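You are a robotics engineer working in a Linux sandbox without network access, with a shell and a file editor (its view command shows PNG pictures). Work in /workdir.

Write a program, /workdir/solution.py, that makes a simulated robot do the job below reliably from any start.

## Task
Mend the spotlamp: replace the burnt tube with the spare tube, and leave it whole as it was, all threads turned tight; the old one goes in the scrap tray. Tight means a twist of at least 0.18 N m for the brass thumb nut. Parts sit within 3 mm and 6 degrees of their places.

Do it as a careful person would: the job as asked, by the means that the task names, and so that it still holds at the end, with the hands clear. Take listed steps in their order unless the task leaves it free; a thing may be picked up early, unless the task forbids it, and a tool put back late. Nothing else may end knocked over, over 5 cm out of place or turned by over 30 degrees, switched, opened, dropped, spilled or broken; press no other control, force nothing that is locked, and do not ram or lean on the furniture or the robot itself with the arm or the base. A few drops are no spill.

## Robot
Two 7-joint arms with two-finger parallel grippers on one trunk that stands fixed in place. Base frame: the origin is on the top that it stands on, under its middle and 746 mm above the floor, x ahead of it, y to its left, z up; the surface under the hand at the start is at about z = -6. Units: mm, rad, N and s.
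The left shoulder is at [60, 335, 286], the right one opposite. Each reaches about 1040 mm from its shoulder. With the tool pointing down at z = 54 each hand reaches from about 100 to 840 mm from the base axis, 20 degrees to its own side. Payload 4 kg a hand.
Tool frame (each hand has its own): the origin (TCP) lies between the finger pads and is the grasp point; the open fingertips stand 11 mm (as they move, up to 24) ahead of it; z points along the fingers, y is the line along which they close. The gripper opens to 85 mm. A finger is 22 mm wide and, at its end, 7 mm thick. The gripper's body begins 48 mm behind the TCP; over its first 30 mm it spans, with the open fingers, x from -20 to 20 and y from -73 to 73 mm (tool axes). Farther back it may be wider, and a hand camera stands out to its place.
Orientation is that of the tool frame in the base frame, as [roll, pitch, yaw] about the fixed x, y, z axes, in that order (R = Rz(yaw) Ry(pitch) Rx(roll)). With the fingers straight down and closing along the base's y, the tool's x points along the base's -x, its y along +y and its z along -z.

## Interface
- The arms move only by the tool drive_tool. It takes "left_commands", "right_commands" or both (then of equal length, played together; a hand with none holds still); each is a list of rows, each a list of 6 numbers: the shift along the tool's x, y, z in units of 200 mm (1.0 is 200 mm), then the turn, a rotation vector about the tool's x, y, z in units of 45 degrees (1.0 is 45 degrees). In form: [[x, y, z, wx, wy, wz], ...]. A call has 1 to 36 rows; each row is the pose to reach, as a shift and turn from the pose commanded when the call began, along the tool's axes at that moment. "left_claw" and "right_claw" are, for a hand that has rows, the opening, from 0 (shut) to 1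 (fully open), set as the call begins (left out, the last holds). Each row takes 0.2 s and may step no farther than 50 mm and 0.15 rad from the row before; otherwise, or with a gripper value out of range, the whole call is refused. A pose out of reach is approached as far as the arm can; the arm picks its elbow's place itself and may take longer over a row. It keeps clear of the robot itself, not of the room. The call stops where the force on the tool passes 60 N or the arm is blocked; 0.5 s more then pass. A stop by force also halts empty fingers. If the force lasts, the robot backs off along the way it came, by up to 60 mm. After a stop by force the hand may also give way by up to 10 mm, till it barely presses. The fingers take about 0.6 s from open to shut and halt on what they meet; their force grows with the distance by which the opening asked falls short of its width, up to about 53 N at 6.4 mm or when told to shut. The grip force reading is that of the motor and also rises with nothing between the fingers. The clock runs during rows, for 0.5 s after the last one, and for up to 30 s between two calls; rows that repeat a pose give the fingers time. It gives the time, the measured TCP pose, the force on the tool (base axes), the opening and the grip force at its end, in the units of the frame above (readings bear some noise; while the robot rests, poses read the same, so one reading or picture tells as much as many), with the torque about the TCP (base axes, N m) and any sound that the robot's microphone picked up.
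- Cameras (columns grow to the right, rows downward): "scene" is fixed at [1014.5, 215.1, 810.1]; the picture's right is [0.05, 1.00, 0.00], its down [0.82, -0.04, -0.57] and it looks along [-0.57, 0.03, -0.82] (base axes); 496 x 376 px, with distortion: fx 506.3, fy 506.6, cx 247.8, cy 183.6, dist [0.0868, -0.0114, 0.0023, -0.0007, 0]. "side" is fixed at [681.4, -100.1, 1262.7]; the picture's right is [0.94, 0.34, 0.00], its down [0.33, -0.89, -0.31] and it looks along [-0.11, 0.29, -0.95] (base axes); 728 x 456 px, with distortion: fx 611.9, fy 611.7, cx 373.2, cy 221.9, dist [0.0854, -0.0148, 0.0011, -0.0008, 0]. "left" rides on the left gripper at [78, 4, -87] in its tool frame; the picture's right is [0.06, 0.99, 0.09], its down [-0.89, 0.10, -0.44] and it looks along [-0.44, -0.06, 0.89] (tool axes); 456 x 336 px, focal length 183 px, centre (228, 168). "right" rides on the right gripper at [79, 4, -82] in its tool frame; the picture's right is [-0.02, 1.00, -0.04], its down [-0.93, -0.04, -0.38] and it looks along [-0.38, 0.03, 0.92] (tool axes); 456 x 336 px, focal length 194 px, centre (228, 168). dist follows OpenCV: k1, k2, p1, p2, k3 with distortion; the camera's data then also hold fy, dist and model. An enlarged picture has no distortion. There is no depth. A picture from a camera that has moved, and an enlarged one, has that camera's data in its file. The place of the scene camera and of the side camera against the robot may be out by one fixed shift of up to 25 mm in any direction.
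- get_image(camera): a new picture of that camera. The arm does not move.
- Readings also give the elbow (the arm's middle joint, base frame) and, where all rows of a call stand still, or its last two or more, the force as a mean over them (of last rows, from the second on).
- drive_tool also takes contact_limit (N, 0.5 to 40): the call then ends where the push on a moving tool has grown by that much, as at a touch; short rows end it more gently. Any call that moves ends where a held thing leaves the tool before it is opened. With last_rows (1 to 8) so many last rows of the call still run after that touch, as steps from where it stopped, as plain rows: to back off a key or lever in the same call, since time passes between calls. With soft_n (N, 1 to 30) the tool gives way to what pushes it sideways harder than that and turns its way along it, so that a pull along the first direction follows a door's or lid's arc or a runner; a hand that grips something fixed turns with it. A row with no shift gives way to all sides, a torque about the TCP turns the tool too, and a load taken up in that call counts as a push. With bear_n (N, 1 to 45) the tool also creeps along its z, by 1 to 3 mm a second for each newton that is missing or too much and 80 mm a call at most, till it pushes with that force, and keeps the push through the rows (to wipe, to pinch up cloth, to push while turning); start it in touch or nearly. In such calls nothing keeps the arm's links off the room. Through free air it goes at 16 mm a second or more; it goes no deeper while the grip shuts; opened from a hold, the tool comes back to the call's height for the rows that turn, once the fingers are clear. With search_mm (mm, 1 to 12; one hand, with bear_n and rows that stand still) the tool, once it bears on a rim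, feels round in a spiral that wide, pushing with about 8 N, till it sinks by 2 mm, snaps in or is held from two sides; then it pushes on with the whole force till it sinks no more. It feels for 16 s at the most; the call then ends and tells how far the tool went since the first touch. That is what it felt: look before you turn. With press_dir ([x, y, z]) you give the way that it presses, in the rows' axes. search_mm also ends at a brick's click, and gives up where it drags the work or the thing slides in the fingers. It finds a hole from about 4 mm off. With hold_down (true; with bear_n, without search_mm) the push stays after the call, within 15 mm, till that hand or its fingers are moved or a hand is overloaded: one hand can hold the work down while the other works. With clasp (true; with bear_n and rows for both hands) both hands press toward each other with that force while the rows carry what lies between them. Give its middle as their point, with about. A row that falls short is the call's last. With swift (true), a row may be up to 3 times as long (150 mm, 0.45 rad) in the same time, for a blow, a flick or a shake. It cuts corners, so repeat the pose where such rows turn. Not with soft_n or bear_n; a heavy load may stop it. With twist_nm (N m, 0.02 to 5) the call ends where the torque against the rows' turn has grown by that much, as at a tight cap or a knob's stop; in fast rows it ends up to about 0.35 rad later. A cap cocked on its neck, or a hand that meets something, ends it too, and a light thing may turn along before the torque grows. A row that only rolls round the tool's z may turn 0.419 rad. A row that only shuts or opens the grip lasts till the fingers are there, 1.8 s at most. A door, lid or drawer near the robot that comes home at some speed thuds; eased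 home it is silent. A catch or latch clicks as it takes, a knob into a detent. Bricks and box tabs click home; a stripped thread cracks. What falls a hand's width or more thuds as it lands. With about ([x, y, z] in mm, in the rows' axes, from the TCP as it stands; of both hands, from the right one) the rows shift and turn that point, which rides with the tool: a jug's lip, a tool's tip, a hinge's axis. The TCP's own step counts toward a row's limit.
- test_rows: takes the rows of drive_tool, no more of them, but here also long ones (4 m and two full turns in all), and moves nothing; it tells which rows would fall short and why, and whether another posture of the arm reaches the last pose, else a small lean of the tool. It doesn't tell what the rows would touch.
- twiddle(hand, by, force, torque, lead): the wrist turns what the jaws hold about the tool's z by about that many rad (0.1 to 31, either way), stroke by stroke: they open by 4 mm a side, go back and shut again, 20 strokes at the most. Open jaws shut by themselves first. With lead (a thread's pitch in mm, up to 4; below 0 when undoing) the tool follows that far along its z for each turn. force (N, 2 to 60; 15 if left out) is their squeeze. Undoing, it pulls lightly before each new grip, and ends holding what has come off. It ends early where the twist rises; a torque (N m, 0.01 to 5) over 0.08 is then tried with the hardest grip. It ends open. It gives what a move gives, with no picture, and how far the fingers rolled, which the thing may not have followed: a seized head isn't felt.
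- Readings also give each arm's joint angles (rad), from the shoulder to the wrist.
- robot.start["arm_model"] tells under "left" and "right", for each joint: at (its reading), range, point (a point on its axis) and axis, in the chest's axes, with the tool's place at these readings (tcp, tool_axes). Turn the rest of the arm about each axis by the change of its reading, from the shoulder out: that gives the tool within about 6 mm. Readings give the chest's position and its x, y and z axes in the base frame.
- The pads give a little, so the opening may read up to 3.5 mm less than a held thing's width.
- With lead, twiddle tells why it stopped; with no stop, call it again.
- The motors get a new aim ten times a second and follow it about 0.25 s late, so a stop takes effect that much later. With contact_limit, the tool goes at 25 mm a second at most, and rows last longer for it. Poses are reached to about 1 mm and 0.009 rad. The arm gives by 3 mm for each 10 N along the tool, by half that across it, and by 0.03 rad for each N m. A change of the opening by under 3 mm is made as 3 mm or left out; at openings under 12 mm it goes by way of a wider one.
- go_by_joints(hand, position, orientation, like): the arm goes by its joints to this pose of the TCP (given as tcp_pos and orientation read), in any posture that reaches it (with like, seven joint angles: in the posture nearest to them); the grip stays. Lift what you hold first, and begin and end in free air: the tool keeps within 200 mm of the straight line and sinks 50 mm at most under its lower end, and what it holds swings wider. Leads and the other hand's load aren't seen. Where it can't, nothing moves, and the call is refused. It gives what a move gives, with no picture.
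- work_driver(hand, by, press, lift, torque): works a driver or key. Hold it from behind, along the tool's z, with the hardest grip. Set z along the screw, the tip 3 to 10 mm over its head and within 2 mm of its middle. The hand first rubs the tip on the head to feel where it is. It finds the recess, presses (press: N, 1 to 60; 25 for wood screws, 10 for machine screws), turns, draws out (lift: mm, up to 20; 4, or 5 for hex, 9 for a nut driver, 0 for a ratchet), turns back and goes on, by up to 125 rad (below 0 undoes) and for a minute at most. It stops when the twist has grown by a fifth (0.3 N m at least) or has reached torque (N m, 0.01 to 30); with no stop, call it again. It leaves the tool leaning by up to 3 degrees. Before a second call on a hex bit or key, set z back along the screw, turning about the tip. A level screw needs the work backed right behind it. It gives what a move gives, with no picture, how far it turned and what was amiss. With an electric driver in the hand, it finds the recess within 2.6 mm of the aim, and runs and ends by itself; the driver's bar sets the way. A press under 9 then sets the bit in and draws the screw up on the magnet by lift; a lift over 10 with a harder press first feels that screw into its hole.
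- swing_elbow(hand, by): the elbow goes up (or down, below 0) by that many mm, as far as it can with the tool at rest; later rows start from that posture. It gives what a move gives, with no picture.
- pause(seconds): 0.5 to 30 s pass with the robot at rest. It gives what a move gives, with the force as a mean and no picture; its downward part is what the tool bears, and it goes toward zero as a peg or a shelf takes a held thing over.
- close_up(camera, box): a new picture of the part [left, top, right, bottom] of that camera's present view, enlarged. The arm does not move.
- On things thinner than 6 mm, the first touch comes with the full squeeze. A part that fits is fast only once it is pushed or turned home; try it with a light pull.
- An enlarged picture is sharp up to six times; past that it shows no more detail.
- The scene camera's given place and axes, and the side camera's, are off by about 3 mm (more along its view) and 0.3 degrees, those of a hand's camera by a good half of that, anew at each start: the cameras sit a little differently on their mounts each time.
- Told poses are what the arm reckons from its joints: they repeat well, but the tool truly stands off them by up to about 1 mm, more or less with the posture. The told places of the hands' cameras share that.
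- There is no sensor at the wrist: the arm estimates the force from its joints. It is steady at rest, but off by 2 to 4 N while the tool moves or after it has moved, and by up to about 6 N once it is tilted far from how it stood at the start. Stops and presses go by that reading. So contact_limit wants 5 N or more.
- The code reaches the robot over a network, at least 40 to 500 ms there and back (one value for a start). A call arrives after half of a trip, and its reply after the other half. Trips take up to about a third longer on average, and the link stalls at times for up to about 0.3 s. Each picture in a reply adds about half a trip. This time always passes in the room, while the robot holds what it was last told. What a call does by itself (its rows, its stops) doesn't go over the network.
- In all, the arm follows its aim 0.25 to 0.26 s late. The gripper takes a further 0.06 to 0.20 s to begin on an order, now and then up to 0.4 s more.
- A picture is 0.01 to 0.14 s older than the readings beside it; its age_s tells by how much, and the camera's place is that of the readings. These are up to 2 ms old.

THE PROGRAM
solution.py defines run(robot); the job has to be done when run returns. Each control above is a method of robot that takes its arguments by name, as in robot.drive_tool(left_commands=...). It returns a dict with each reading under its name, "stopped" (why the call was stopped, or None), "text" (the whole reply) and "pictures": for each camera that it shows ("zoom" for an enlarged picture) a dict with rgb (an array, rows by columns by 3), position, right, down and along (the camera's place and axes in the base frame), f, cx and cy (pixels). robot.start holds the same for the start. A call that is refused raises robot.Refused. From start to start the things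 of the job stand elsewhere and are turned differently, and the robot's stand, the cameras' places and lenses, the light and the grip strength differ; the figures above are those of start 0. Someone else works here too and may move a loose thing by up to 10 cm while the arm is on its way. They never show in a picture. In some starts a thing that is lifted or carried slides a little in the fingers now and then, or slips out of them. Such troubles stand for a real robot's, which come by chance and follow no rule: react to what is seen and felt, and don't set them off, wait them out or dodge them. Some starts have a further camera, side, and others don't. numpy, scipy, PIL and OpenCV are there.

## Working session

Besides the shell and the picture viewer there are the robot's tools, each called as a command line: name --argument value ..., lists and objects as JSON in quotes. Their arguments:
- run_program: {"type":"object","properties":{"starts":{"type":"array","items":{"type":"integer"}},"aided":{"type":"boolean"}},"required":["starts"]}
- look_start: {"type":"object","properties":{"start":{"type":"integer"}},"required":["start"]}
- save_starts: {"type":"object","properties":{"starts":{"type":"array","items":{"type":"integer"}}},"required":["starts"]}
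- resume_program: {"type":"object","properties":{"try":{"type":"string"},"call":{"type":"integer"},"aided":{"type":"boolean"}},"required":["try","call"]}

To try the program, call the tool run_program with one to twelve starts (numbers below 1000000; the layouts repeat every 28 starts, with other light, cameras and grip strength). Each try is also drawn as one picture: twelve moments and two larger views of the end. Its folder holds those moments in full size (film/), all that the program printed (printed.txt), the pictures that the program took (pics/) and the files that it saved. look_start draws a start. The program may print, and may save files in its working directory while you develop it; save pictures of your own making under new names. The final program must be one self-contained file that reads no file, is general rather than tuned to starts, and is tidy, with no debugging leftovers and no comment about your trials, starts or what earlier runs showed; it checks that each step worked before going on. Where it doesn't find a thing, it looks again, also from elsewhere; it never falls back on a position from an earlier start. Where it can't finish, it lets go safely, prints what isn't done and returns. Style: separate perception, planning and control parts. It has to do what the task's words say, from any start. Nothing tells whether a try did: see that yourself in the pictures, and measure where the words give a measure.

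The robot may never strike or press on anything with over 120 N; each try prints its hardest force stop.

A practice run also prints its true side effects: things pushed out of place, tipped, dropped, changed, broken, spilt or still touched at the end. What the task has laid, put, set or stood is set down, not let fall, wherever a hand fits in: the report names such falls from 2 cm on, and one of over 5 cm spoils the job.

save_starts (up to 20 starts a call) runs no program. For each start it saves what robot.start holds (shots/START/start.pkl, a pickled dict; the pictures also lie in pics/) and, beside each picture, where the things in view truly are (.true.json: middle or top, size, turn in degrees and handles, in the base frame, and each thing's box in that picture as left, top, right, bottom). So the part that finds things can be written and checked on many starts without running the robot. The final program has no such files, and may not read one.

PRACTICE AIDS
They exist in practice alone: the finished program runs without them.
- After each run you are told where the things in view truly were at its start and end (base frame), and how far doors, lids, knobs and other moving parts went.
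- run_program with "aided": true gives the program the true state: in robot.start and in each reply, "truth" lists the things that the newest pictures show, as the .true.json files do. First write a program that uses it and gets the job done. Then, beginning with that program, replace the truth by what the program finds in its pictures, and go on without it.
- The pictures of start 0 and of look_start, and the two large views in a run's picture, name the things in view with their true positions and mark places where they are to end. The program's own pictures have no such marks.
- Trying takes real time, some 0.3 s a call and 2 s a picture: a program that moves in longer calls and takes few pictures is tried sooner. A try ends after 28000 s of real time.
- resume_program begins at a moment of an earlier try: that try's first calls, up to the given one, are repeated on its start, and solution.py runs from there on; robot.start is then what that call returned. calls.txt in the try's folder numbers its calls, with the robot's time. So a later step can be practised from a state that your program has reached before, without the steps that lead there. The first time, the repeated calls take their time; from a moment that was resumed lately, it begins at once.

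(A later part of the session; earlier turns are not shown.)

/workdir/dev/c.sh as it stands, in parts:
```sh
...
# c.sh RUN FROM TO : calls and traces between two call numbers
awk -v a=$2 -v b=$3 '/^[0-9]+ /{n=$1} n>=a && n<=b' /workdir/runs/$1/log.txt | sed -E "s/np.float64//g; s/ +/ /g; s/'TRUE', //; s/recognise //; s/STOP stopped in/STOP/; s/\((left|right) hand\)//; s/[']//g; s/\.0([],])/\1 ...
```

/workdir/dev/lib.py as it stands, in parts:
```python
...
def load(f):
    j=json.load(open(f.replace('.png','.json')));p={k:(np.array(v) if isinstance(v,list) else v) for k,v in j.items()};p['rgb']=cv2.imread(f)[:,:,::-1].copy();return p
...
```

```bash
cd /workdir && python3 -c "
import pickle;d=pickle.load(open('shots/0/start.pkl','rb'));print([d['arm_model'][s]['range'] for s in ('left','right')])"; for s in 19 20 26 3 6; do echo start $s; grep -E "twidd|SETBACK the [fn]|raised" runs/022_start$s/log.txt | sed -E "s/the twist at the wrist rose to the torque asked for/TORQUE/; s/fingers rolled/r/; s/[',{}]//g; s/ +/ /g; s/twidd . 0 //; s/lead: -?1.0 //; s/force: /f/; s/torque: /T/; s/ g [0-9.]+//; s/\[[ 0-9.-]+\] F/F/; s/it has come off.*held/OFF/; s/did not come.*//" | cut -c1-150; done
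```

```text
[[[-3.05433, 3.05433], [-2.19911, 2.19911], [-3.05433, 3.05433], [0.03491, 2.53073], [-3.05433, 3.05433], [-2.04204, 2.04204], [-3.05433, 3.05433]], [[-3.05433, 3.05433], [-2.19911, 2.19911], [-3.05433, 3.05433], [0.03491, 2.53073], [-3.05433, 3.05433], [-2.04204, 2.04204], [-3.05433, 3.05433]]]
start 19
88 by: -17.0 f50.0 T0.6 t 175.5 [720.9 94.3 98.8] h130.0 F [0.5 0.6 -0.5] Tz -0.2 w 35.9 j -2.578 [r: -12.043]
89 by: -17.0 f50.0 T0.6 t 247.2 [721.4 93.9 101.1] h139.7 F [0.0 -1.1 0.4] Tz -0.07 w 35.6 j -2.698 [r: -12.741]
92 by: -17.0 f50.0 T0.6 t 289.7 [719.5 93.5 101.5] h-26.2 F [0.4 0.2 -1.0] Tz -0.22 w 35.6 j 0.101 STOP TORQUE [r: -3.281]
 * SETBACK the far thumb nut 
111 by: 1.2 f20.0 T0.15 t 319.1 [717.4 94.5 101.2] h-89.2 F [2.4 -1.3 0.2] Tz -0.23 w 37.3 j 1.143 [r: 1.204]
112 by: -17.0 f50.0 T0.6 t 351.4 [716.3 93.0 102.4] h-29.8 F [0.7 0.4 0.6] Tz -0.18 w 36.7 j 0.154 STOP TORQUE [r: -4.032]
 * SETBACK the far thumb nut 
131 by: 1.2 f20.0 T0.15 t 382.9 [713.5 92.4 101.2] h-89.3 F [-1.2 -1.1 0.5] Tz -0.26 w 37.5 j 1.161 [r: 1.204]
132 by: -17.0 f50.0 T0.6 t 393.8 [713.6 91.5 106.3] h140.6 F [-0.2 -1.4 -2.1] Tz -0.12 w 25.1 j -2.686 STOP OFF [r: -4.014]
149 by: -17.0 f50.0 T0.6 t 487.9 [622.5 -66.7 98.0] h124.4 F [-0.7 -0.5 -2.0] Tz -0.18 w 37.5 j -2.672 [r: -12.217]
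150 by: -17.0 f50.0 T0.6 t 561.4 [622.6 -66.8 100.2] h125.2 F [-0.3 -1.9 -1.2] Tz -0.04 w 37.5 j -2.679 [r: -12.566]
151 by: -17.0 f50.0 T0.6 t 581.0 [623.3 -67.8 105.4] h125.0 F [-0.1 -0.7 -2.1] Tz -0.16 w 25.1 j -2.677 STOP OFF [r: -3.142]
393 by: 15.0 f25.0 T0.3 t 1001.9 [713.0 91.7 99.7] h-169.7 F [-1.8 0.1 -0.1] Tz -0.19 w 37.5 j 2.508 [r: 14.992]
394 by: 15.0 f25.0 T0.3 t 1062.3 [712.6 92.4 98.9] h179.6 F [-1.2 -0.8 -0.2] Tz -0.14 w 36.7 j 2.683 [r: 12.741]
396 by: 15.0 f25.0 T0.3 t 1117.6 [713.0 92.3 97.3] h-100.5 F [-0.6 -1.1 -1.2] Tz -0.08 w 38.1 j 1.346 STOP TORQUE [r: 8.866]
397 by: 4.0 f60.0 T0.3 t 1130.2 [712.5 92.4 97.2] h-101.6 F [-0.2 -0.3 -2.6] Tz -0.21 w 35.9 j 1.363 STOP TORQUE [r: 0.017]
 * raised 0.970
423 by: 15.0 f25.0 T0.3 t 1234.1 [623.0 -66.4 100.7] h-170.0 F [-0.6 -0.6 0.1] Tz -0.23 w 36.7 j 2.225 [r: 14.992]
426 by: 15.0 f25.0 T0.3 t 1296.2 [623.3 -67.0 98.5] h159.9 F [-0.4 -1.1 -1.2] Tz -0.35 w 37.3 j 2.728 [r: 13.09]
428 by: 15.0 f25.0 T0.3 t 1351.2 [622.7 -66.7 97.4] h-87.0 F [-1.3 -0.2 -0.6] Tz -0.13 w 36.7 j 0.846 STOP TORQUE [r: 8.308]
429 by: 4.0 f60.0 T0.3 t 1364.2 [622.7 -66.7 97.4] h-101.0 F [-0.7 -0.8 -2.2] Tz -0.19 w 38.1 j 1.079 STOP TORQUE [r: 0.175]
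 * raised 0.803
start 20
61 by: -17.0 f50.0 T0.6 t 138.6 [602.2 -241.2 90.5] h-159.7 F [-0.2 -1.7 1.3] Tz 0.03 w 37.1 j 2.89 [r: -12.741]
63 by: -17.0 f50.0 T0.6 t 212.1 [602.4 -241.3 93.9] h-159.6 F [-1.5 -1.2 1.5] Tz -0.08 w 36.8 j 2.843 [r: -12.566]
64 by: -17.0 f50.0 T0.6 t 284.4 [601.9 -241.5 96.8] h-159.3 F [-0.8 -2.3 0.4] Tz -0.1 w 35.8 j 2.836 [r: -12.566]
67 by: -17.0 f50.0 T0.6 t 308.6 [602.3 -240.9 94.5] h26.8 F [0.1 -0.4 1.4] Tz -0.09 w 35.8 j 0.264 STOP TORQUE [r: -0.035]
 * SETBACK the far thumb nut 
79 by: 1.2 f20.0 T0.15 t 328.9 [602.4 -241.1 94.5] h-58.9 F [-0.3 0.4 1.4] Tz 0.05 w 37.1 j -0.981 [r: 1.204]
80 by: -17.0 f50.0 T0.6 t 340.3 [601.9 -240.9 100.0] h-159.0 F [-1.4 -1.5 -0.1] Tz -0.29 w 25.0 j 2.833 STOP OFF [r: -4.538]
99 by: -17.0 f50.0 T0.6 t 431.7 [427.9 -191.4 91.0] h-118.5 F [-0.7 -1.1 0.2] Tz -0.15 w 35.5 j 2.967 [r: -13.265]
100 by: -17.0 f50.0 T0.6 t 503.3 [427.9 -190.9 93.7] h-118.4 F [-1.1 -0.5 0.7] Tz 0.03 w 35.5 j 2.969 [r: -12.566]
102 by: -17.0 f50.0 T0.6 t 572.6 [427.1 -191.9 100.5] h-118.8 F [0.7 -1.3 0.2] Tz -0.11 w 24.0 j 2.948 STOP OFF [r: -12.566]
328 by: 15.0 f25.0 T0.3 t 931.4 [601.9 -241.4 91.7] h-110.0 F [0.4 -1.0 0.9] Tz -0.13 w 36.8 j -1.805 [r: 14.992]
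330 by: 15.0 f25.0 T0.3 t 992.1 [602.8 -241.1 90.3] h169.8 F [-1.1 -1.7 1.4] Tz -0.13 w 35.5 j -2.985 [r: 13.963]
333 by: 15.0 f25.0 T0.3 t 1044.3 [602.3 -241.4 89.4] h-5.9 F [0.1 -1.2 1.4] Tz -0.06 w 35.5 j -0.253 STOP TORQUE [r: 6.964]
334 by: 4.0 f60.0 T0.3 t 1057.3 [602.0 -241.3 88.6] h-7.8 F [-1.0 -1.3 1.1] Tz 0.08 w 36.8 j -0.284 STOP TORQUE [r: 0.017]
 * raised 0.811
360 by: 15.0 f25.0 T0.3 t 1156.8 [428.0 -190.3 91.9] h-109.8 F [0.4 0.8 0.0] Tz -0.14 w 35.5 j -1.798 [r: 14.992]
362 by: 15.0 f25.0 T0.3 t 1218.8 [426.7 -190.9 90.4] h159.8 F [0.2 0.1 -0.3] Tz -0.18 w 35.5 j -3.06 [r: 14.137]
364 by: 15.0 f25.0 T0.3 t 1270.1 [426.9 -191.2 89.6] h-14.1 F [-0.9 -0.1 0.2] Tz 0.15 w 36.5 j -0.499 STOP TORQUE [r: 6.964]
365 by: 4.0 f60.0 T0.3 t 1282.9 [426.7 -191.0 89.1] h-20.4 F [-0.4 0.0 0.4] Tz 0.01 w 37.1 j -0.592 STOP TORQUE [r: 0.017]
 * raised 1.319
start 26
61 by: -17.0 f50.0 T0.6 t 146.5 [649.4 339.0 99.4] h-169.6 F [0.4 -1.7 -0.1] Tz -0.2 w 37.6 j -2.815 [r: -12.741]
63 by: -17.0 f50.0 T0.6 t 220.5 [649.4 339.0 101.6] h-169.8 F [2.1 -1.0 0.0] Tz -0.02 w 37.6 j -2.859 [r: -12.566]
65 by: -17.0 f50.0 T0.6 t 280.5 [649.6 339.3 103.5] h34.0 F [0.5 -1.4 0.2] Tz -0.19 w 37.2 j -0.499 STOP TORQUE [r: -6.528]
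 * SETBACK the far thumb nut 
76 by: 1.2 f20.0 T0.15 t 300.8 [649.2 338.9 102.1] h-68.2 F [1.7 -0.6 -0.7] Tz -0.03 w 36.0 j 1.038 [r: 1.204]
77 by: -17.0 f50.0 T0.6 t 312.5 [649.0 339.0 107.2] h-168.4 F [-0.7 -1.9 0.2] Tz -0.23 w 24.4 j -2.892 STOP OFF [r: -4.538]
94 by: -17.0 f50.0 T0.6 t 406.0 [556.0 181.3 98.3] h-176.8 F [-1.4 -1.0 0.2] Tz 0.12 w 37.2 j -2.934 [r: -12.915]
95 by: -17.0 f50.0 T0.6 t 479.5 [556.0 181.2 100.6] h-176.7 F [-0.8 -0.8 -0.2] Tz 0.05 w 36.0 j -2.946 [r: -12.566]
96 by: -17.0 f50.0 T0.6 t 550.6 [555.5 181.2 102.0] h-177.1 F [0.8 -1.1 -0.6] Tz -0.05 w 36.0 j -2.939 [r: -12.566]
98 by: -17.0 f50.0 T0.6 t 593.7 [555.6 181.1 102.2] h15.2 F [0.1 -1.0 0.1] Tz -0.1 w 36.9 j -0.511 STOP TORQUE [r: -3.264]
 * SETBACK the near thumb nut 
110 by: 1.2 f20.0 T0.15 t 616.2 [555.8 181.5 102.3] h-85.9 F [1.0 -1.2 0.0] Tz -0.13 w 37.6 j 0.958 [r: 1.204]
111 by: -17.0 f50.0 T0.6 t 651.9 [555.9 181.2 103.2] h26.4 F [0.6 -1.8 0.5] Tz 0.11 w 37.2 j -0.654 STOP TORQUE [r: -4.957]
 * SETBACK the near thumb nut 
124 by: 1.2 f20.0 T0.15 t 675.1 [556.0 181.4 102.5] h-86.2 F [-0.1 -1.0 -0.3] Tz -0.25 w 37.2 j 0.972 [r: 1.204]
125 by: -17.0 f50.0 T0.6 t 686.7 [555.1 181.6 108.1] h-176.4 F [0.4 -1.4 -1.7] Tz -0.28 w 24.8 j -2.946 STOP OFF [r: -4.712]
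 * SETBACK the fingers met something on their way to the spare tube
 * SETBACK the fingers met something on their way to the spare tube
 * SETBACK the fingers met something on their way to the spare tube
 * SETBACK the fingers met something on their way to the spare tube
 * SETBACK the fingers met something on their way to the spare tube
start 3
62 by: -17.0 f50.0 T0.6 t 146.4 [609.3 302.9 97.3] h-163.8 F [0.3 0.1 -1.0] Tz -0.03 w 34.6 j -2.847 [r: -12.915]
63 by: -17.0 f50.0 T0.6 t 218.6 [608.0 302.8 99.1] h-163.3 F [0.8 -1.1 -1.7] Tz 0.1 w 34.6 j -2.939 [r: -12.566]
65 by: -17.0 f50.0 T0.6 t 290.9 [608.6 302.9 101.3] h-173.8 F [0.3 -0.8 -0.5] Tz 0.06 w 34.6 j -2.789 [r: -12.392]
70 by: -17.0 f50.0 T0.6 t 331.0 [608.3 303.0 106.8] h-173.6 F [0.0 -0.6 -1.1] Tz 0.11 w 23.1 j -2.81 STOP OFF [r: -6.283]
87 by: -17.0 f50.0 T0.6 t 423.8 [473.3 194.2 96.7] h-168.3 F [0.3 -1.2 0.0] Tz 0.08 w 35.7 j -2.927 [r: -13.09]
90 by: -17.0 f50.0 T0.6 t 496.6 [473.5 193.7 98.7] h-168.2 F [0.7 -1.3 -0.7] Tz 0.03 w 35.7 j -2.927 [r: -12.566]
93 by: -17.0 f50.0 T0.6 t 569.8 [472.5 192.1 101.7] h-168.8 F [1.0 0.0 0.3] Tz 0.09 w 35.7 j -2.944 [r: -12.566]
96 by: -17.0 f50.0 T0.6 t 623.6 [473.3 193.4 108.6] h-168.4 F [-1.4 -0.3 -1.6] Tz 0.03 w 24.1 j -2.93 STOP OFF [r: -9.425]
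348 by: 15.0 f25.0 T0.3 t 1054.7 [607.0 304.0 99.7] h-139.1 F [0.4 0.1 0.7] Tz 0.03 w 35.3 j 2.042 [r: 14.992]
350 by: 15.0 f25.0 T0.3 t 1116.8 [608.5 303.7 98.9] h160.4 F [-0.1 0.2 0.1] Tz 0.16 w 35.3 j 2.932 [r: 13.614]
352 by: 15.0 f25.0 T0.3 t 1177.4 [609.2 303.3 97.2] h160.2 F [-0.1 0.0 -0.4] Tz -0.08 w 35.3 j 2.916 [r: 12.566]
354 by: 4.0 f60.0 T0.3 t 1208.5 [608.1 304.9 97.0] h-68.7 F [-0.1 -1.9 -0.3] Tz 0.1 w 35.3 j 0.976 [r: 3.997]
355 by: 4.0 f60.0 T0.3 t 1223.5 [608.2 304.0 96.8] h-68.4 F [-0.1 -1.3 0.0] Tz 0.04 w 34.6 j 0.967 STOP TORQUE [r: 0.716]
356 by: 4.0 f60.0 T0.25 t 1236.5 [607.8 303.6 96.7] h-77.3 F [-0.1 0.6 0.2] Tz 0.13 w 35.7 j 1.091 STOP TORQUE [r: 0.035]
 * raised 1.027
386 by: 15.0 f25.0 T0.3 t 1337.4 [452.2 228.6 97.7] h-170.0 F [0.9 -1.3 -0.2] Tz 0.06 w 35.3 j 2.065 [r: 14.992]
388 by: 15.0 f25.0 T0.3 t 1398.4 [453.2 227.8 95.2] h129.8 F [0.9 -0.9 0.2] Tz 0.26 w 35.3 j 2.936 [r: 13.614]
390 by: 15.0 f25.0 T0.3 t 1452.3 [452.6 230.2 93.1] h-129.9 F [0.4 -0.6 0.2] Tz 0.17 w 35.7 j 1.508 STOP TORQUE [r: 7.662]
391 by: 4.0 f60.0 T0.3 t 1481.6 [451.8 230.3 93.4] h-178.4 F [0.6 -0.7 0.1] Tz 0.04 w 35.7 j 2.173 [r: 3.997]
392 by: 4.0 f60.0 T0.3 t 1512.2 [452.5 231.9 93.2] h-115.9 F [-0.4 -2.6 0.2] Tz 0.07 w 36.0 j 1.311 STOP TORQUE [r: 2.601]
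393 by: 4.0 f60.0 T0.25 t 1525.4 [452.5 231.5 93.3] h-143.8 F [0.0 -1.3 -0.7] Tz 0.18 w 35.3 j 1.693 STOP TORQUE [r: 0.279]
 * raised 0.802
start 6
66 by: -17.0 f50.0 T0.6 t 167.5 [665.2 58.9 95.7] h145.0 F [-1.4 -0.2 -0.3] Tz -0.03 w 35.7 j -2.763 [r: -15.533]
69 by: -17.0 f50.0 T0.6 t 238.4 [665.1 59.2 103.3] h144.5 F [-2.7 0.5 0.9] Tz 0.04 w 23.9 j -2.738 STOP OFF [r: -12.566]
87 by: -17.0 f50.0 T0.6 t 335.1 [550.4 -74.9 96.4] h140.3 F [-3.0 0.5 2.3] Tz 0.18 w 35.9 j -2.869 [r: -12.566]
89 by: -17.0 f50.0 T0.6 t 410.1 [550.0 -75.1 99.7] h140.5 F [-2.3 1.0 0.8] Tz -0.01 w 35.9 j -2.88 [r: -12.566]
92 by: -17.0 f50.0 T0.6 t 484.2 [550.6 -76.1 102.2] h140.6 F [-2.3 -0.5 1.3] Tz 0.11 w 35.9 j -2.883 [r: -12.566]
95 by: -17.0 f50.0 T0.6 t 507.7 [551.6 -76.2 106.6] h140.4 F [-4.3 -0.7 -0.8] Tz 0.25 w 24.4 j -2.88 STOP OFF [r: -3.142]
 * SETBACK the filter screen does not go onto the studs
 * SETBACK the filter screen does not go onto the studs
 * SETBACK the filter screen does not go onto the studs
 * SETBACK the filter screen does not go onto the studs
738 by: 15.0 f25.0 T0.3 t 1544.9 [663.8 58.6 100.0] h-169.6 F [-0.1 -0.4 -0.4] Tz 0.3 w 35.3 j 2.325 [r: 14.992]
739 by: 15.0 f25.0 T0.3 t 1604.3 [664.4 58.5 98.2] h160.5 F [-0.6 -0.6 0.1] Tz 0.12 w 35.3 j 2.822 [r: 13.09]
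742 by: 15.0 f25.0 T0.3 t 1671.2 [665.6 57.1 96.6] h-83.1 F [-0.9 -1.6 1.5] Tz 0.25 w 35.3 j 0.946 STOP TORQUE [r: 11.449]
743 by: 4.0 f60.0 T0.3 t 1684.1 [665.2 56.3 96.4] h-89.2 F [0.6 -1.0 0.9] Tz 0.13 w 35.9 j 1.045 STOP TORQUE [r: 0.017]
 * raised 0.007
776 by: 15.0 f25.0 T0.3 t 1798.8 [529.3 -56.2 99.0] h-169.5 F [-0.1 1.2 -0.7] Tz 0.22 w 35.9 j 1.95 [r: 14.992]
778 by: 15.0 f25.0 T0.3 t 1860.9 [531.5 -57.7 97.6] h140.0 F [-1.0 0.2 -0.8] Tz 0.29 w 35.9 j 2.747 [r: 13.439]
781 by: 15.0 f25.0 T0.3 t 1931.2 [531.0 -56.8 96.1] h-131.9 F [-0.2 -0.1 0.3] Tz 0.14 w 36.3 j 1.377 [r: 11.956]
783 by: 4.0 f60.0 T0.3 t 1944.6 [531.0 -56.5 95.5] h-132.9 F [-0.6 0.8 -0.7] Tz 0.13 w 35.3 j 1.388 STOP TORQUE [r: 0.017]
 * raised 0
```

```bash
cd /workdir && wc -l src/*.py dev/*.py dev/*.sh && cat src/h_job.py
```

```text
   126 src/a_geometry.py
   258 src/b_vision.py
   151 src/c_shapes.py
   235 src/d_find.py
   236 src/f_plan.py
   136 src/g_hand.py
   623 src/h_job.py
    75 dev/base.py
    12 dev/build.py
     8 dev/geo.py
    42 dev/lib.py
    52 dev/lib2.py
    20 dev/maps.py
    10 dev/mont.py
    21 dev/ortho.py
    19 dev/pix.py
    11 dev/summ.py
    15 dev/summ2.py
     8 dev/t1.py
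    11 dev/t2.py
    11 dev/t3.py
    71 dev/wrap.py
     3 dev/c.sh
     3 dev/lg.sh
  2157 total
# ======================================================================================
# Control: getting to know the place
# ======================================================================================

HIGH = 370.   # a height of the TCP from which the hand clears all that stands on the table
MOUNT_PLAY = (2, 2, 6, 0.004, 0.004, 0.004)


def rise(hand):
    hand.travel(Pose(at_height(hand.pose.p, max(HIGH, hand.pose.p[2])), hand.pose.R))


def park(hand):
    """Take an arm out of the other one's way."""
    rest = SHOULDERS[hand.side] * (1, 1.5, 1) + (230, 0, 130)
    rise(hand)
    hand.travel(Pose(rest, tool_axes(azimuth(hand.side, rest) + 2 * np.sign(hand.wrist))))


def lamp_guesses(robot, hands, pictures):
    """Where the lamp may be: by the pictures at hand, then with the arms aside, then from the hands."""
    def guesses(views):
        return [pose for pose in guess_lamps(views) if pose.p[0] > 200 and norm(pose.p) < 900][:2]

    yield from guesses([View(picture) for picture in pictures.values()])
    for hand in hands.values():
        park(hand)
    fixed = [camera for camera in robot.start["pictures"] if camera not in hands]
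    yield from guesses([View(robot.get_image(camera=camera)["pictures"][camera]) for camera in fixed])
    for hand, share in product(hands.values(), (1., 0.2)):
        point = vec(520, share * SHOULDERS[hand.side][1], 0)
        take_over(hands, hand.side).travel(hand.viewpoint(point, 460, azimuth(hand.side, point)))
        yield from guesses([hand.look_wide()])


def take_over(hands, side):
    """Get one hand ready high over the table, with the other one parked."""
    for hand in hands.values():
        if hand.side != side:
            park(hand)
    rise(hands[side])
    return hands[side]


def sight_lamp(robot, hands, pictures):
    """Find the lamp; returns the hand that is to do the job, a first fit and the view that gave it."""
    for guess in lamp_guesses(robot, hands, pictures):
        hand = take_over(hands, choose_side(guess))
        top = guess((0, 0, NUT_SEAT))
        hand.travel(hand.viewpoint(top, 360, azimuth(hand.side, top) + np.copysign(2.2, hand.wrist)))
        view = hand.look(top, 150)
        fit = fit_shut_lamp(guess, view)
        trace("sight", guess.p, fit.pose.p, fit.scale, fit.support)  # DEV
        if fit.support > 0.55:
            return hand, fit, view
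    raise Trouble("the lamp is not to be found")


def look_round(hand, top):
    """Pairs of pictures all round the lamp, and of the table between the lamp and the robot."""
    way, near, pairs = np.sign(hand.wrist), at_height(0.55 * top, top[2]), [hand.look_in_depth()]
    for point, angle in ((near, 0.8), (top + 110 * towards(azimuth(hand.side, top)), 0.), (near, -0.8), (top, -2.2)):
        hand.travel(hand.viewpoint(point, 370, azimuth(hand.side, point) + way * angle))
        pairs.append(hand.look_in_depth())
    return pairs


def calibrate(hand, bench, fit, views):
    """Look at the lamp from four sides; from that, its pose and size and the error of the hand's camera."""
    top, way = fit.pose((0, 0, NUT_SEAT * fit.scale)), np.sign(hand.wrist)
    out = azimuth(hand.side, top)
    views = views + [hand.look(top, 120)]
    for angle, lean in ((2.3, way * towards(out)), (0.78, towards(out - np.pi / 2)),
                        (-0.78, -way * towards(out)), (-2.3, np.zeros(3))):
        poses = [hand.viewpoint(top, 175, out + way * angle, size * lean) for size in (0.3, 0., -0.3)]
        hand.travel(max(poses, key=lambda pose: min(bench.clearance(pose), 30)))
        views += [hand.look(fit.pose((GRILLE.corners(*span) + GRILLE.seat * UP) * fit.scale), 8)
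                  for span in ((-1, -0.3), (0.3, 1))]
    for reach in (7, 3):
        fit = fit_shape(SHUT_LAMP, fit.pose, fit.scale, views, (15, 15, 15, FIXED, FIXED, 0.2), reach,
                        stretch=0.05, mount_play=MOUNT_PLAY)
    trace("lamp", SHUT_LAMP, fit.pose, fit, 1, views); trace(fit.scale, views[0].mount)  # DEV
    if fit.support < 0.72:
        raise Trouble("the pictures of the lamp do not agree")
    hand.mount = views[0].mount
    return fit


# ======================================================================================
# Control: finding, taking and putting parts
# ======================================================================================

@dataclass(eq=False)
class Part:
    name: str
    kind: Kind
    fitted: bool = False      # whether it sits in the lamp
    seat: tuple = (0., 0.)    # where it belongs there
    raised: float = 0.        # how far a nut stands over that on its thread
    pose: Pose = None         # where it was last seen or left
    aside: Pose = None        # its place on the table while the lamp is open


class Fitter:
    """The working hand's skills. Each checks its outcome and raises Trouble where that is amiss."""

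    def __init__(self, hand, bench, lamp, parts):
        self.hand, self.bench, self.lamp, self.scale, self.parts = hand, bench, lamp, bench.scale, parts
        self.table = lamp.p[2]
        self.busy = None   # the part that is being handled, till it lies where it should
        self.held = None   # its pose in the tool's frame, while the fingers have it

    def seat_of(self, part, z=None):
        z = part.kind.seat + part.raised if z is None else z
        return Pose(self.lamp(vec(*part.seat, z) * self.scale), self.lamp.R)

    def holds(self, kind):
        return abs(self.hand.opening - kind.width * self.scale) < 2.4 and self.hand.reading("grasp_force") > 5

    def fly(self, target, opening=None):
        """Go to a pose over and round what stands on the table."""
        hand, balls = self.hand, HAND_BALLS
        if self.held is not None:
            rim = np.vstack([self.busy.kind.corners(-share, share) for share in (1, 0.33)]) * (1, 1, 0) * self.scale
            balls = np.vstack([balls, np.c_[self.held(rim), np.full(len(rim), self.busy.kind.rest)]])
        path = self.bench.route(hand.wrist, hand.pose, target, balls, self.lamp, 45 if self.held is None else 30)
        gap = min(self.bench.clearance(pose, balls) for pose in path); gap < 20 and trace("GAP", gap)  # DEV
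        hand.follow(path, opening)

    # ---- looking

    def go_over(self, point, distance, yaw=None, slant=0.25):
        """Put the camera over a point, along or against the yaw if one is given. False if there is no room."""
        hand = self.hand
        headings = azimuth(hand.side, point) + np.arange(-2, 2.1, 0.5) if yaw is None else (yaw, yaw + np.pi)
        tool = min((hand.viewpoint(point, distance + extra, heading, slant=slant)
                    for heading, extra in product(headings, (0, 50, 120))),
                   key=lambda pose: self.bench.awkwardness(pose) + norm(pose.p - point) + 300 * norm(pose.R[:2, 2]))
        if self.bench.clearance(tool) < 0:
            return False
        self.fly(tool, WIDE_OPEN if self.held is None else None)
        return True

    def pictures_of(self, kind, pose):
        spans = [(-1, 1)] if kind.round or kind is TRAY else [(-1, -0.2), (0.2, 1)]
        return [self.hand.look(pose(kind.corners(*span) * self.scale)) for span in spans]

    def guesses(self, part):
        """Where a part may be: where it was, then wherever pictures from farther and farther off show one."""
        kind, hand = part.kind, self.hand
        out = azimuth(hand.side, self.lamp.p)
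        feet = [self.table + (kind.seat if part.fitted else kind.rest) * self.scale]
        outlooks = [(self.lamp.p + 210 * towards(out + angle), 430, out + angle, 380) for angle in (0, 1, -1)]
        outlooks.append((0.55 * self.lamp.p, 430, None, 380))
        if part.pose is not None:
            yield part.pose
            outlooks = [(part.pose.p, 270, None, 150), (part.pose.p, 400, out + 1.5, 300)] + outlooks
            if part is self.busy and self.bench.by_lamp(self.lamp, 100, part.pose.p):
                feet += [self.table + z * self.scale for z in (kind.seat, kind.seat + 14)]
        twins = [other.pose for other in self.parts if other is not part and other.kind is kind and other.pose]
        for centre, distance, yaw, radius in outlooks:
            if self.go_over(centre, distance, yaw):
                view = hand.look_wide()
                for foot in feet:
                    places = guess_places(kind, self.scale, view, foot, centre, radius)
                    yield from [pose for pose in places if all(apart(pose.p, twin.p) > 15 for twin in twins)][:2]

    def locate(self, part):
        """Measure where a part lies now; returns the pictures that show it."""
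        kind = part.kind
        for guess in self.guesses(part):
            point = guess((0, 0, kind.top * self.scale))
            if self.go_over(point, 150, slant=0.) if kind.round else self.go_over(point, 175, guess.yaw):
                views = self.pictures_of(kind, guess)
                pose = recognise(kind, guess, self.scale, views)
                if pose is not None:
                    part.pose = pose.facing((part.pose or pose).R[:, 0])
                    return views
        raise Trouble(f"the {part.name} is not to be found")

    def locate_lamp(self, topmost, by_studs=False):
        """Measure the lamp by its topmost part and, where they are bare, more closely by its studs."""
        topmost.pose = self.seat_of(topmost)
        views = self.locate(topmost)
        self.lamp = level(at_height(topmost.pose.p, self.table), topmost.pose.yaw)
        if by_studs:
            self.lamp = self.measure_studs((-STUD_X, STUD_X)) or self.lamp
        for part in self.parts:
            if part.fitted and part is not topmost:
                part.pose = self.seat_of(part)
        return views

    def measure_studs(self, ends):
        """The lamp's pose by the tops of one stud or both, if they show where they should."""
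        views = [self.hand.look(self.lamp(vec(x, 0, STUD_TOP) * self.scale)) for x in ends]
        play = (3, 3, 0.1, FIXED, FIXED, 0.03 if len(ends) > 1 else FIXED)
        fit = max((fit_shape(STUDS, self.lamp.shifted(offset), self.scale, views, play, 1.)
                   for offset in product((0, -1.2, 1.2), (0, -1.2, 1.2), (0,))), key=lambda f: f.snugness)
        trace("studs", STUDS, self.lamp, fit, fit.snugness, views)  # DEV
        return fit.pose if fit.snugness > 0.45 else None

    def check_hold(self):
        """See how the part lies in the fingers now."""
        hand, kind = self.hand, self.busy.kind
        if not self.holds(kind):
            raise Trouble(f"the {self.busy.name} has left the fingers")
        guess, tips = hand.pose * self.held, hand.pose((0, 0, 18))
        facing, pivot = guess.facing(hand.pose.R[:, 0]), guess.inverse()(tips)
        views = [hand.look(facing(kind.corners(*span) * self.scale), 14)
                 for span in ([(-1, 1)] if kind.round else [(-1, 0.2), (0.5, 1)])]
        pose = recognise(kind, guess, self.scale, views, kind.slack, pivot, tries=250)
        if pose is None:
            raise Trouble(f"the {self.busy.name} does not show in the fingers as it should")
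        trace("held", (hand.pose.inverse() * pose).p - self.held.p, np.degrees(turn_of(hand.pose.R.T @ pose.R @ self.held.R.T)))  # DEV
        self.held = hand.pose.inverse() * pose

    # ---- taking and putting

    def reach_for(self, part, tool):
        """Bring the open fingers round a part, with a last look that it still lies there."""
        hand, kind = self.hand, part.kind
        gap = 3 if kind.tubular and part.fitted else 7
        way = tool.R[:, 2]
        self.fly(tool.shifted(-32 * way), kind.width * self.scale + 2 * gap)
        hand.trim(tool.shifted(-32 * way), [(0, 0, 20)], 0.7, 4)
        seen = recognise(kind, part.pose, self.scale, self.pictures_of(kind, part.pose), (4, 4, 0.3) + (FIXED,) * 3, least=0.5)
        if seen is None or apart(seen.p, part.pose.p) > 3:
            raise Trouble(f"the {part.name} is no longer where it was")
        if self.press_on(tool, way, 0.) > 3.5:
            raise Trouble(f"the fingers met something on their way to the {part.name}")
        hand.trim(tool.shifted(way * min((hand.pose.p - tool.p) @ way, 0)), [(0, 0, 20)], 0.5, 6)

    def press_on(self, tool, way, beyond, stride=4.):
        """Go toward a pose, and a little beyond it, till the tool bears. Returns how far short it ends."""
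        hand, short = self.hand, (tool.p - self.hand.pose.p) @ way
        for _ in range(4):
            slow = min(short + beyond, 2 * beyond)
            stopped = hand.slide(way, [(short + beyond - slow, stride), (slow, 1.)])
            before, short = short, (tool.p - hand.pose.p) @ way
            if self.held is not None and not self.holds(self.busy.kind):
                raise Trouble(f"the {self.busy.name} has left the fingers")
            if not stopped or short < 2 or before - short < 1.5:
                break
            stride = 1.5
        trace("short", short, (hand.pose.p - tool.p)[:2], bool(stopped))  # DEV
        return short

    def drag(self, part, by):
        """Slide the lamp over the table by the part that lies between the open fingers."""
        hand, opening = self.hand, self.hand.opening
        hand.set_fingers(0)
        hand.slide(unit(by), [(norm(by), 2)], 25)
        hand.set_fingers(opening)
        self.back_off()

    def take(self, part, goal):
        """Pick a part up, with a grip that suits its goal, and lift it clear of the studs."""
        hand, kind = self.hand, part.kind
        self.reach_for(part, part.pose * self.bench.choose_grip(kind, part.pose, goal, self.lamp))
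        hand.set_fingers(kind.width * self.scale - 4 if kind.tubular else 0)
        if not self.holds(kind):
            raise Trouble(f"the fingers missed the {part.name}")
        self.lift(part, hand.pose.inverse() * part.pose)

    def lift(self, part, held):
        """Raise a part till it is free; if it hangs askew and binds, set it level again."""
        self.busy, self.held, part.fitted = part, held, False
        hand, start = self.hand, self.hand.pose * held
        on_studs = self.bench.by_lamp(self.lamp, 0, start.p) and not part.kind.tubular
        free = max(self.table + STUD_TOP * self.scale + 6, start.p[2] + 8) if on_studs else start.p[2] + 22
        for _ in range(4):
            stopped = hand.slide(UP, [(free - (hand.pose * self.held).p[2], 5)], 10)
            if self.holds(part.kind) and not stopped:
                return
            self.check_hold()
< truncated lines 302-343 >
...art.kind.corners())).any():
            part.aside = None
        for _ in range(3):
            part.aside = part.aside or self.bench.lay_out([part.kind], self.lamp, others)[0]
            if self.set_down(part.aside):
                self.busy = None
                return
            others.append((NUT, part.aside))
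            part.aside = None
        raise Trouble(f"there is no free place for the {part.name}")

    def recover(self):
        """After a mishap, get the hand empty and the part in hand, or astray on the lamp, onto the table."""
        hand, part = self.hand, self.busy
        if self.held is not None and self.holds(part.kind):
            self.lift(part, self.held)
            return self.lay_aside()
        if self.held is not None:
            lost, self.held = hand.pose * self.held, None
            ground = part.kind.seat if self.bench.by_lamp(self.lamp, 0, lost.p) else part.kind.rest
            part.pose = level(at_height(lost.p, self.table + ground * self.scale), lost.yaw)
        hand.set_fingers(hand.opening + 8)
        self.back_off()
        if part is not None:
            self.locate(part)
            if part.pose.p[2] > self.table + 25:
                self.take(part, part.aside or self.seat_of(part))
                self.lay_aside()
        self.busy = None


# ======================================================================================
# Control: the job
# ======================================================================================

TRIES = 5
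TWISTS = (0.3, 0.3, 0.25, 0.21, 0.21)   # N m: tried in turn on a nut, in case the pads slip
NUT_PILOT = 6.                          # how far a nut drops onto its stud before the threads meet
THREAD = STUD_TOP - NUT_PILOT - NUT_SEAT


class Job:
    def __init__(self, robot):
        self.robot, self.fitter = robot, None
        self.hands = {side: Hand(robot, side) for side in SHOULDERS}
        self.pictures = robot.start["pictures"]
        self.nuts = [Part("far thumb nut", NUT, True, (STUD_X, 0)), Part("near thumb nut", NUT, True, (-STUD_X, 0))]
        self.grille, self.screen = Part("safety grille", GRILLE, True), Part("filter screen", SCREEN, True)
        self.retainer = Part("tube retainer", RETAINER, True)
        self.plates = [self.grille, self.screen, self.retainer]
        self.housing, self.tray = Part("lamp housing", HOUSING, True), Part("scrap tray", TRAY)
        self.burnt, self.spare = Part("burnt tube", BURNT, True), Part("spare tube", SPARE)

    def steps(self):
        """What is to be done, in order, as (words, method, arguments)."""
        return [("find the lamp, the spare tube and the scrap tray", self.survey),
                *((f"take off the {nut.name}", self.undo_nut, nut) for nut in self.nuts),
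                *((f"take off the {plate.name}", self.lift_off, plate) for plate in self.plates),
                ("put the burnt tube in the scrap tray", self.scrap_burnt),
                ("fit the spare tube", self.fit_spare),
                *((f"put back the {plate.name}", self.put_back, plate) for plate in self.plates[::-1]),
                *((f"screw the {nut.name} tight", self.do_up_nut, nut) for nut in self.nuts)]

    def persist(self, step, *arguments):
        """Do a step, with new tries after mishaps. Returns whether it got done."""
        for attempt in range(TRIES):
            try:
                if attempt and self.fitter:
                    self.fitter.recover()
                step(*arguments)
                return True
            except (Trouble, self.robot.Refused) as trouble:
                print(f"Setback: {trouble}.")
                trace("SETBACK", trouble)  # DEV
        return False

    def withdraw(self):
        """Set down what the hand still holds, open it and take it clear of the work."""
        fitter = self.fitter
        if fitter is None:
            return
        hand = fitter.hand
        with suppress(Trouble, self.robot.Refused):
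            if fitter.held is not None:
                fitter.lay_aside()
        with suppress(Trouble, self.robot.Refused):
            if fitter.held is not None:
                fitter.put_down_here()
            hand.set_fingers(hand.opening + 6)
            rise(hand)

    def locate_lamp(self):
        topmost = next(part for part in self.plates + [self.housing] if part.fitted)
        return self.fitter.locate_lamp(topmost, self.spare.fitted and not any(nut.fitted for nut in self.nuts))

    def survey(self):
        pictures, self.pictures, self.fitter = self.pictures, {}, None
        hand, fit, view = sight_lamp(self.robot, self.hands, pictures)
        pairs = look_round(hand, fit.pose((0, 0, NUT_SEAT)))
        hand.light = np.median([pair[0].light for pair in pairs])
        fit = calibrate(hand, Bench(hand.side, pairs, fit.pose, fit.scale), fit, [view])
        for view in sum(pairs, ()):
            view.remount(hand.mount)
        lamp = level(fit.pose.p, fit.pose.yaw).facing(fit.pose.p - SHOULDERS[hand.side])
        bench = Bench(hand.side, pairs, lamp, fit.scale)
        self.fitter = Fitter(hand, bench, lamp, [*self.plates, *self.nuts, self.burnt, self.spare, self.tray])
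        for part in (self.spare, self.tray):
            self.fitter.locate(part)
        obstacles = [(part.kind, part.pose) for part in (self.spare, self.tray)]
        on_table = [self.grille, self.screen, *self.nuts]
        for part, place in zip(on_table, bench.lay_out([part.kind for part in on_table], lamp, obstacles)):
            part.aside = place
        trace("aside", [(p.aside.p[:2].round(), round(np.degrees(p.aside.yaw))) for p in on_table], "tall", bench.tall.n)  # DEV

    def grasp_nut(self, nut):
        """Bring the open fingers round a nut on its stud; if the arm barely reaches it, draw the lamp nearer."""
        fitter, hand = self.fitter, self.fitter.hand
        for _ in range(5):
            self.locate_lamp()
            fitter.locate(nut)
            if apart(nut.pose.p, fitter.seat_of(nut).p) > 5:
                raise Trouble("the lamp has been moved")
            tool = level(nut.pose.p, hand.heading) * grip_on(NUT, fitter.scale, 0.)
            fitter.reach_for(nut, tool)
            excess = stretch_to(hand.side, tool.shifted(12 * UP)) - EASY_REACH
            if excess < 10:
                return
            fitter.drag(nut, -min(excess, 30) * towards(azimuth(hand.side, tool.p)))
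        raise Trouble(f"the {nut.name} is out of reach")

    def turn_nut(self, nut, by, force, torque, spells):
        """Turn a nut in spells till something ends that, and set the hand upright again in between."""
        fitter, hand = self.fitter, self.fitter.hand
        lowest = (fitter.seat_of(nut, NUT_SEAT) * grip_on(NUT, fitter.scale, 0.)).p[2]
        for _ in range(spells):
            ended, rolled = hand.twiddle(by, force, torque)
            nut.raised = np.clip(nut.raised - rolled * PITCH / (2 * np.pi), 0, THREAD)
            if ended:
                return ended
            height = np.clip(hand.pose.p[2], lowest, lowest + THREAD + 1)
            upright = Pose(at_height(nut.pose.p, height), tool_axes(hand.heading))
            hand.trim(upright, [(0, 0, 20), (0, 0, -40)], 0.6, 5)
        return "it turns on and on"

    def undo_nut(self, nut):
        fitter = self.fitter
        if nut.fitted:
            self.grasp_nut(nut)
            if nut.raised > 2:   # a loose nut that binds at the thread's end comes free with a turn back
                fitter.hand.twiddle(1.2, 20., 0.15)
            ended = self.turn_nut(nut, -17., 50., 0.6, 6)
            if not fitter.holds(NUT):
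                if "nothing" in ended or "left the" in ended:
                    fitter.busy, nut.fitted = nut, False
                raise Trouble(f"the {nut.name} did not come off in the fingers: {ended}")
            fitter.lift(nut, grip_on(NUT, fitter.scale, 0.).inverse())
            fitter.lay_aside()

    def lift_off(self, plate):
        fitter = self.fitter
        if plate.fitted:
            if plate is self.retainer:   # it goes on top of the grille, which saves room
                fitter.locate(self.grille)
                under = self.grille.pose
                plate.aside = level(at_height(under.p, fitter.table + GRILLE.top * fitter.scale), under.yaw)
            self.locate_lamp()
            fitter.take(plate, plate.aside or fitter.seat_of(plate))
            fitter.lay_aside()

    def scrap_burnt(self):
        fitter, burnt, tray = self.fitter, self.burnt, self.tray

        def bed():
            return level(at_height(tray.pose.p, fitter.table + (TRAY_FLOOR + TUBE_RADIUS) * fitter.scale), tray.pose.yaw)

        if burnt.fitted:
            views = self.locate_lamp()
            seat = burnt_seat(fitter.lamp, fitter.scale, views)
            if seat is None:
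                raise Trouble("none of the tubes looks burnt")
            burnt.seat = self.spare.seat = (0., seat)
            burnt.pose = fitter.seat_of(burnt)
        else:
            fitter.locate(burnt)
        fitter.take(burnt, bed())
        fitter.locate(tray)
        if not fitter.set_down(bed()):
            raise Trouble("something is in the way in the scrap tray")
        fitter.locate(burnt)
        fitter.locate(tray)
        ends = tray.pose.inverse()(burnt.pose(BURNT.corners() * fitter.scale)) / fitter.scale
        if (np.abs(ends) > (TRAY_X, TRAY_Y, TRAY_TOP - 5)).any():
            raise Trouble("the burnt tube does not lie in the scrap tray")
        fitter.busy = None

    def lower_into(self, tool, above, span):
        """From just over what it must pass, lower the held part till it bears. Returns how far short that is."""
        fitter, hand = self.fitter, self.fitter.hand
        hand.travel(tool.shifted(above * UP), stride=5)
        hand.trim(tool.shifted(above * UP), fitter.held([(span, 0, 0), (-span, 0, 0)]), 0.4)
        return fitter.press_on(tool, -UP, 5., 2.)

    def check_seated(self, part):
        """Let go of a part that feels home, and see that it is."""
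        fitter = self.fitter
        fitter.let_go(2.5 if part.kind.tubular else 6.)
        fitter.locate(part)
        ends = vec(part.kind.half[0], 0, 0) * [[1], [-1]] if part.kind.tubular else part.kind.corners()
        off = norm(part.pose.facing(fitter.lamp.R[:, 0])(ends) - fitter.seat_of(part)(ends), axis=1).max()
        trace("off", off)  # DEV
        if off > 2.8:
            raise Trouble(f"the {part.name} lies {off:.0f} mm off its seat")
        fitter.busy, part.fitted = None, True

    def fit_spare(self):
        fitter, spare = self.fitter, self.spare
        fitter.locate(spare)
        fitter.take(spare, fitter.seat_of(spare))
        self.locate_lamp()
        above = (BLOCK_TOP - SEAT_Z + TUBE_RADIUS) * fitter.scale + 2
        for nudge in (0., -0.7, 0.7):
            fitter.bring_over(fitter.seat_of(spare), above + 40)
            views = fitter.pictures_of(HOUSING, fitter.lamp)
            lamp = recognise(HOUSING, fitter.lamp, fitter.scale, views, least=0.55)
            if lamp is None:
                raise Trouble("the lamp has been moved")
            fitter.lamp = lamp
            goal = fitter.seat_of(spare).shifted(nudge * lamp.R[:, 0])
            if self.lower_into(fitter.bench.choose_put(SPARE, fitter.held, goal, lamp)[0], above, TUBE_HALF) < 2.5:
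                return self.check_seated(spare)
            fitter.lift(spare, fitter.held)
        raise Trouble("the spare tube does not go into its seat")

    def put_back(self, plate):
        fitter = self.fitter
        self.locate_lamp()
        fitter.locate(plate)
        goal, above = fitter.seat_of(plate), (STUD_TOP - plate.kind.seat) * fitter.scale + 2.5
        fitter.take(plate, goal)
        for nudge in (0., -0.9, 0.9):
            tool = fitter.bring_over(goal.shifted(nudge * goal.R[:, 0]), above + 24)
            if abs(self.lower_into(tool, above, STUD_X)) < 2.5:
                return self.check_seated(plate)
            fitter.lift(plate, fitter.held)
        raise Trouble(f"the {plate.name} does not go onto the studs")

    def start_nut(self, nut):
        """Set a nut on its stud, so far that the threads meet."""
        fitter, hand = self.fitter, self.fitter.hand
        self.locate_lamp()
        nut.pose = level(at_height(nut.pose.p, fitter.table), 0.)
        fitter.locate(nut)
        fitter.take(nut, fitter.seat_of(nut))
        for _ in range(3):
            fitter.go_over(fitter.seat_of(nut, STUD_TOP).p, 150, slant=0.)
            lamp = fitter.measure_studs(nut.seat[:1])
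            if lamp is None:
                raise Trouble("the lamp has been moved")
            fitter.lamp = lamp
            tool = fitter.bring_over(fitter.seat_of(nut, STUD_TOP - NUT_PILOT), NUT_PILOT + 26)
            if 2.5 < self.lower_into(tool, NUT_PILOT + 2.5, 0.) < NUT_PILOT + 4:
                hand.drive([STILL] * 2, bear_n=8, search_mm=3)
            if fitter.holds(NUT) and abs(hand.pose.p[2] - tool.p[2]) < 2.5:
                nut.fitted, nut.raised = True, THREAD
                nut.pose = fitter.seat_of(nut)
                fitter.busy = fitter.held = None
                return
            fitter.lift(nut, fitter.held)
        raise Trouble(f"the {nut.name} does not go onto its stud")

    def check_down(self, nut):
        """See from aslant and from above that a nut that feels tight sits on the grille."""
        fitter = self.fitter
        fitter.back_off()
        nut.pose = fitter.seat_of(nut, NUT_SEAT)
        views = fitter.pictures_of(NUT, nut.pose) + fitter.locate(nut)
        pose = recognise(NUT, nut.pose, fitter.scale, views, (3, 3, 4) + (FIXED,) * 3, least=0.6) or nut.pose
        nut.raised = max(pose.p[2] - fitter.seat_of(nut, NUT_SEAT).p[2], 0)
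        trace("raised", nut.raised)  # DEV
        if nut.raised > 3:
            raise Trouble(f"the {nut.name} sticks high on its stud")

    def do_up_nut(self, nut):
        """Screw a nut down from the thread's start; it is tight if it has sunk home and withstands a second try."""
        fitter, hand = self.fitter, self.fitter.hand
        self.undo_nut(nut)
        self.start_nut(nut)
        ended = self.turn_nut(nut, 15., 25., TWISTS[0], 3)
        for twist in TWISTS:
            if "nothing" in ended:
                fitter.busy, nut.fitted = nut, False
            if not nut.fitted or nut.raised > 1.8:
                break
            ended, rolled = hand.twiddle(4., 60., twist)
            if "torque asked for" in ended and rolled < 0.7:
                self.check_down(nut)
                return print(f"The {nut.name} is tight at {twist} N m.")
        raise Trouble(f"the {nut.name} did not come tight")


def run(robot):
    job = Job(robot)
    steps = job.steps()
    while steps and job.persist(*steps[0][1:]):
        steps.pop(0)
    job.withdraw()
    print("Not done: " + "; ".join(step[0] for step in steps) + "." if steps else "The spotlamp is mended.")
```

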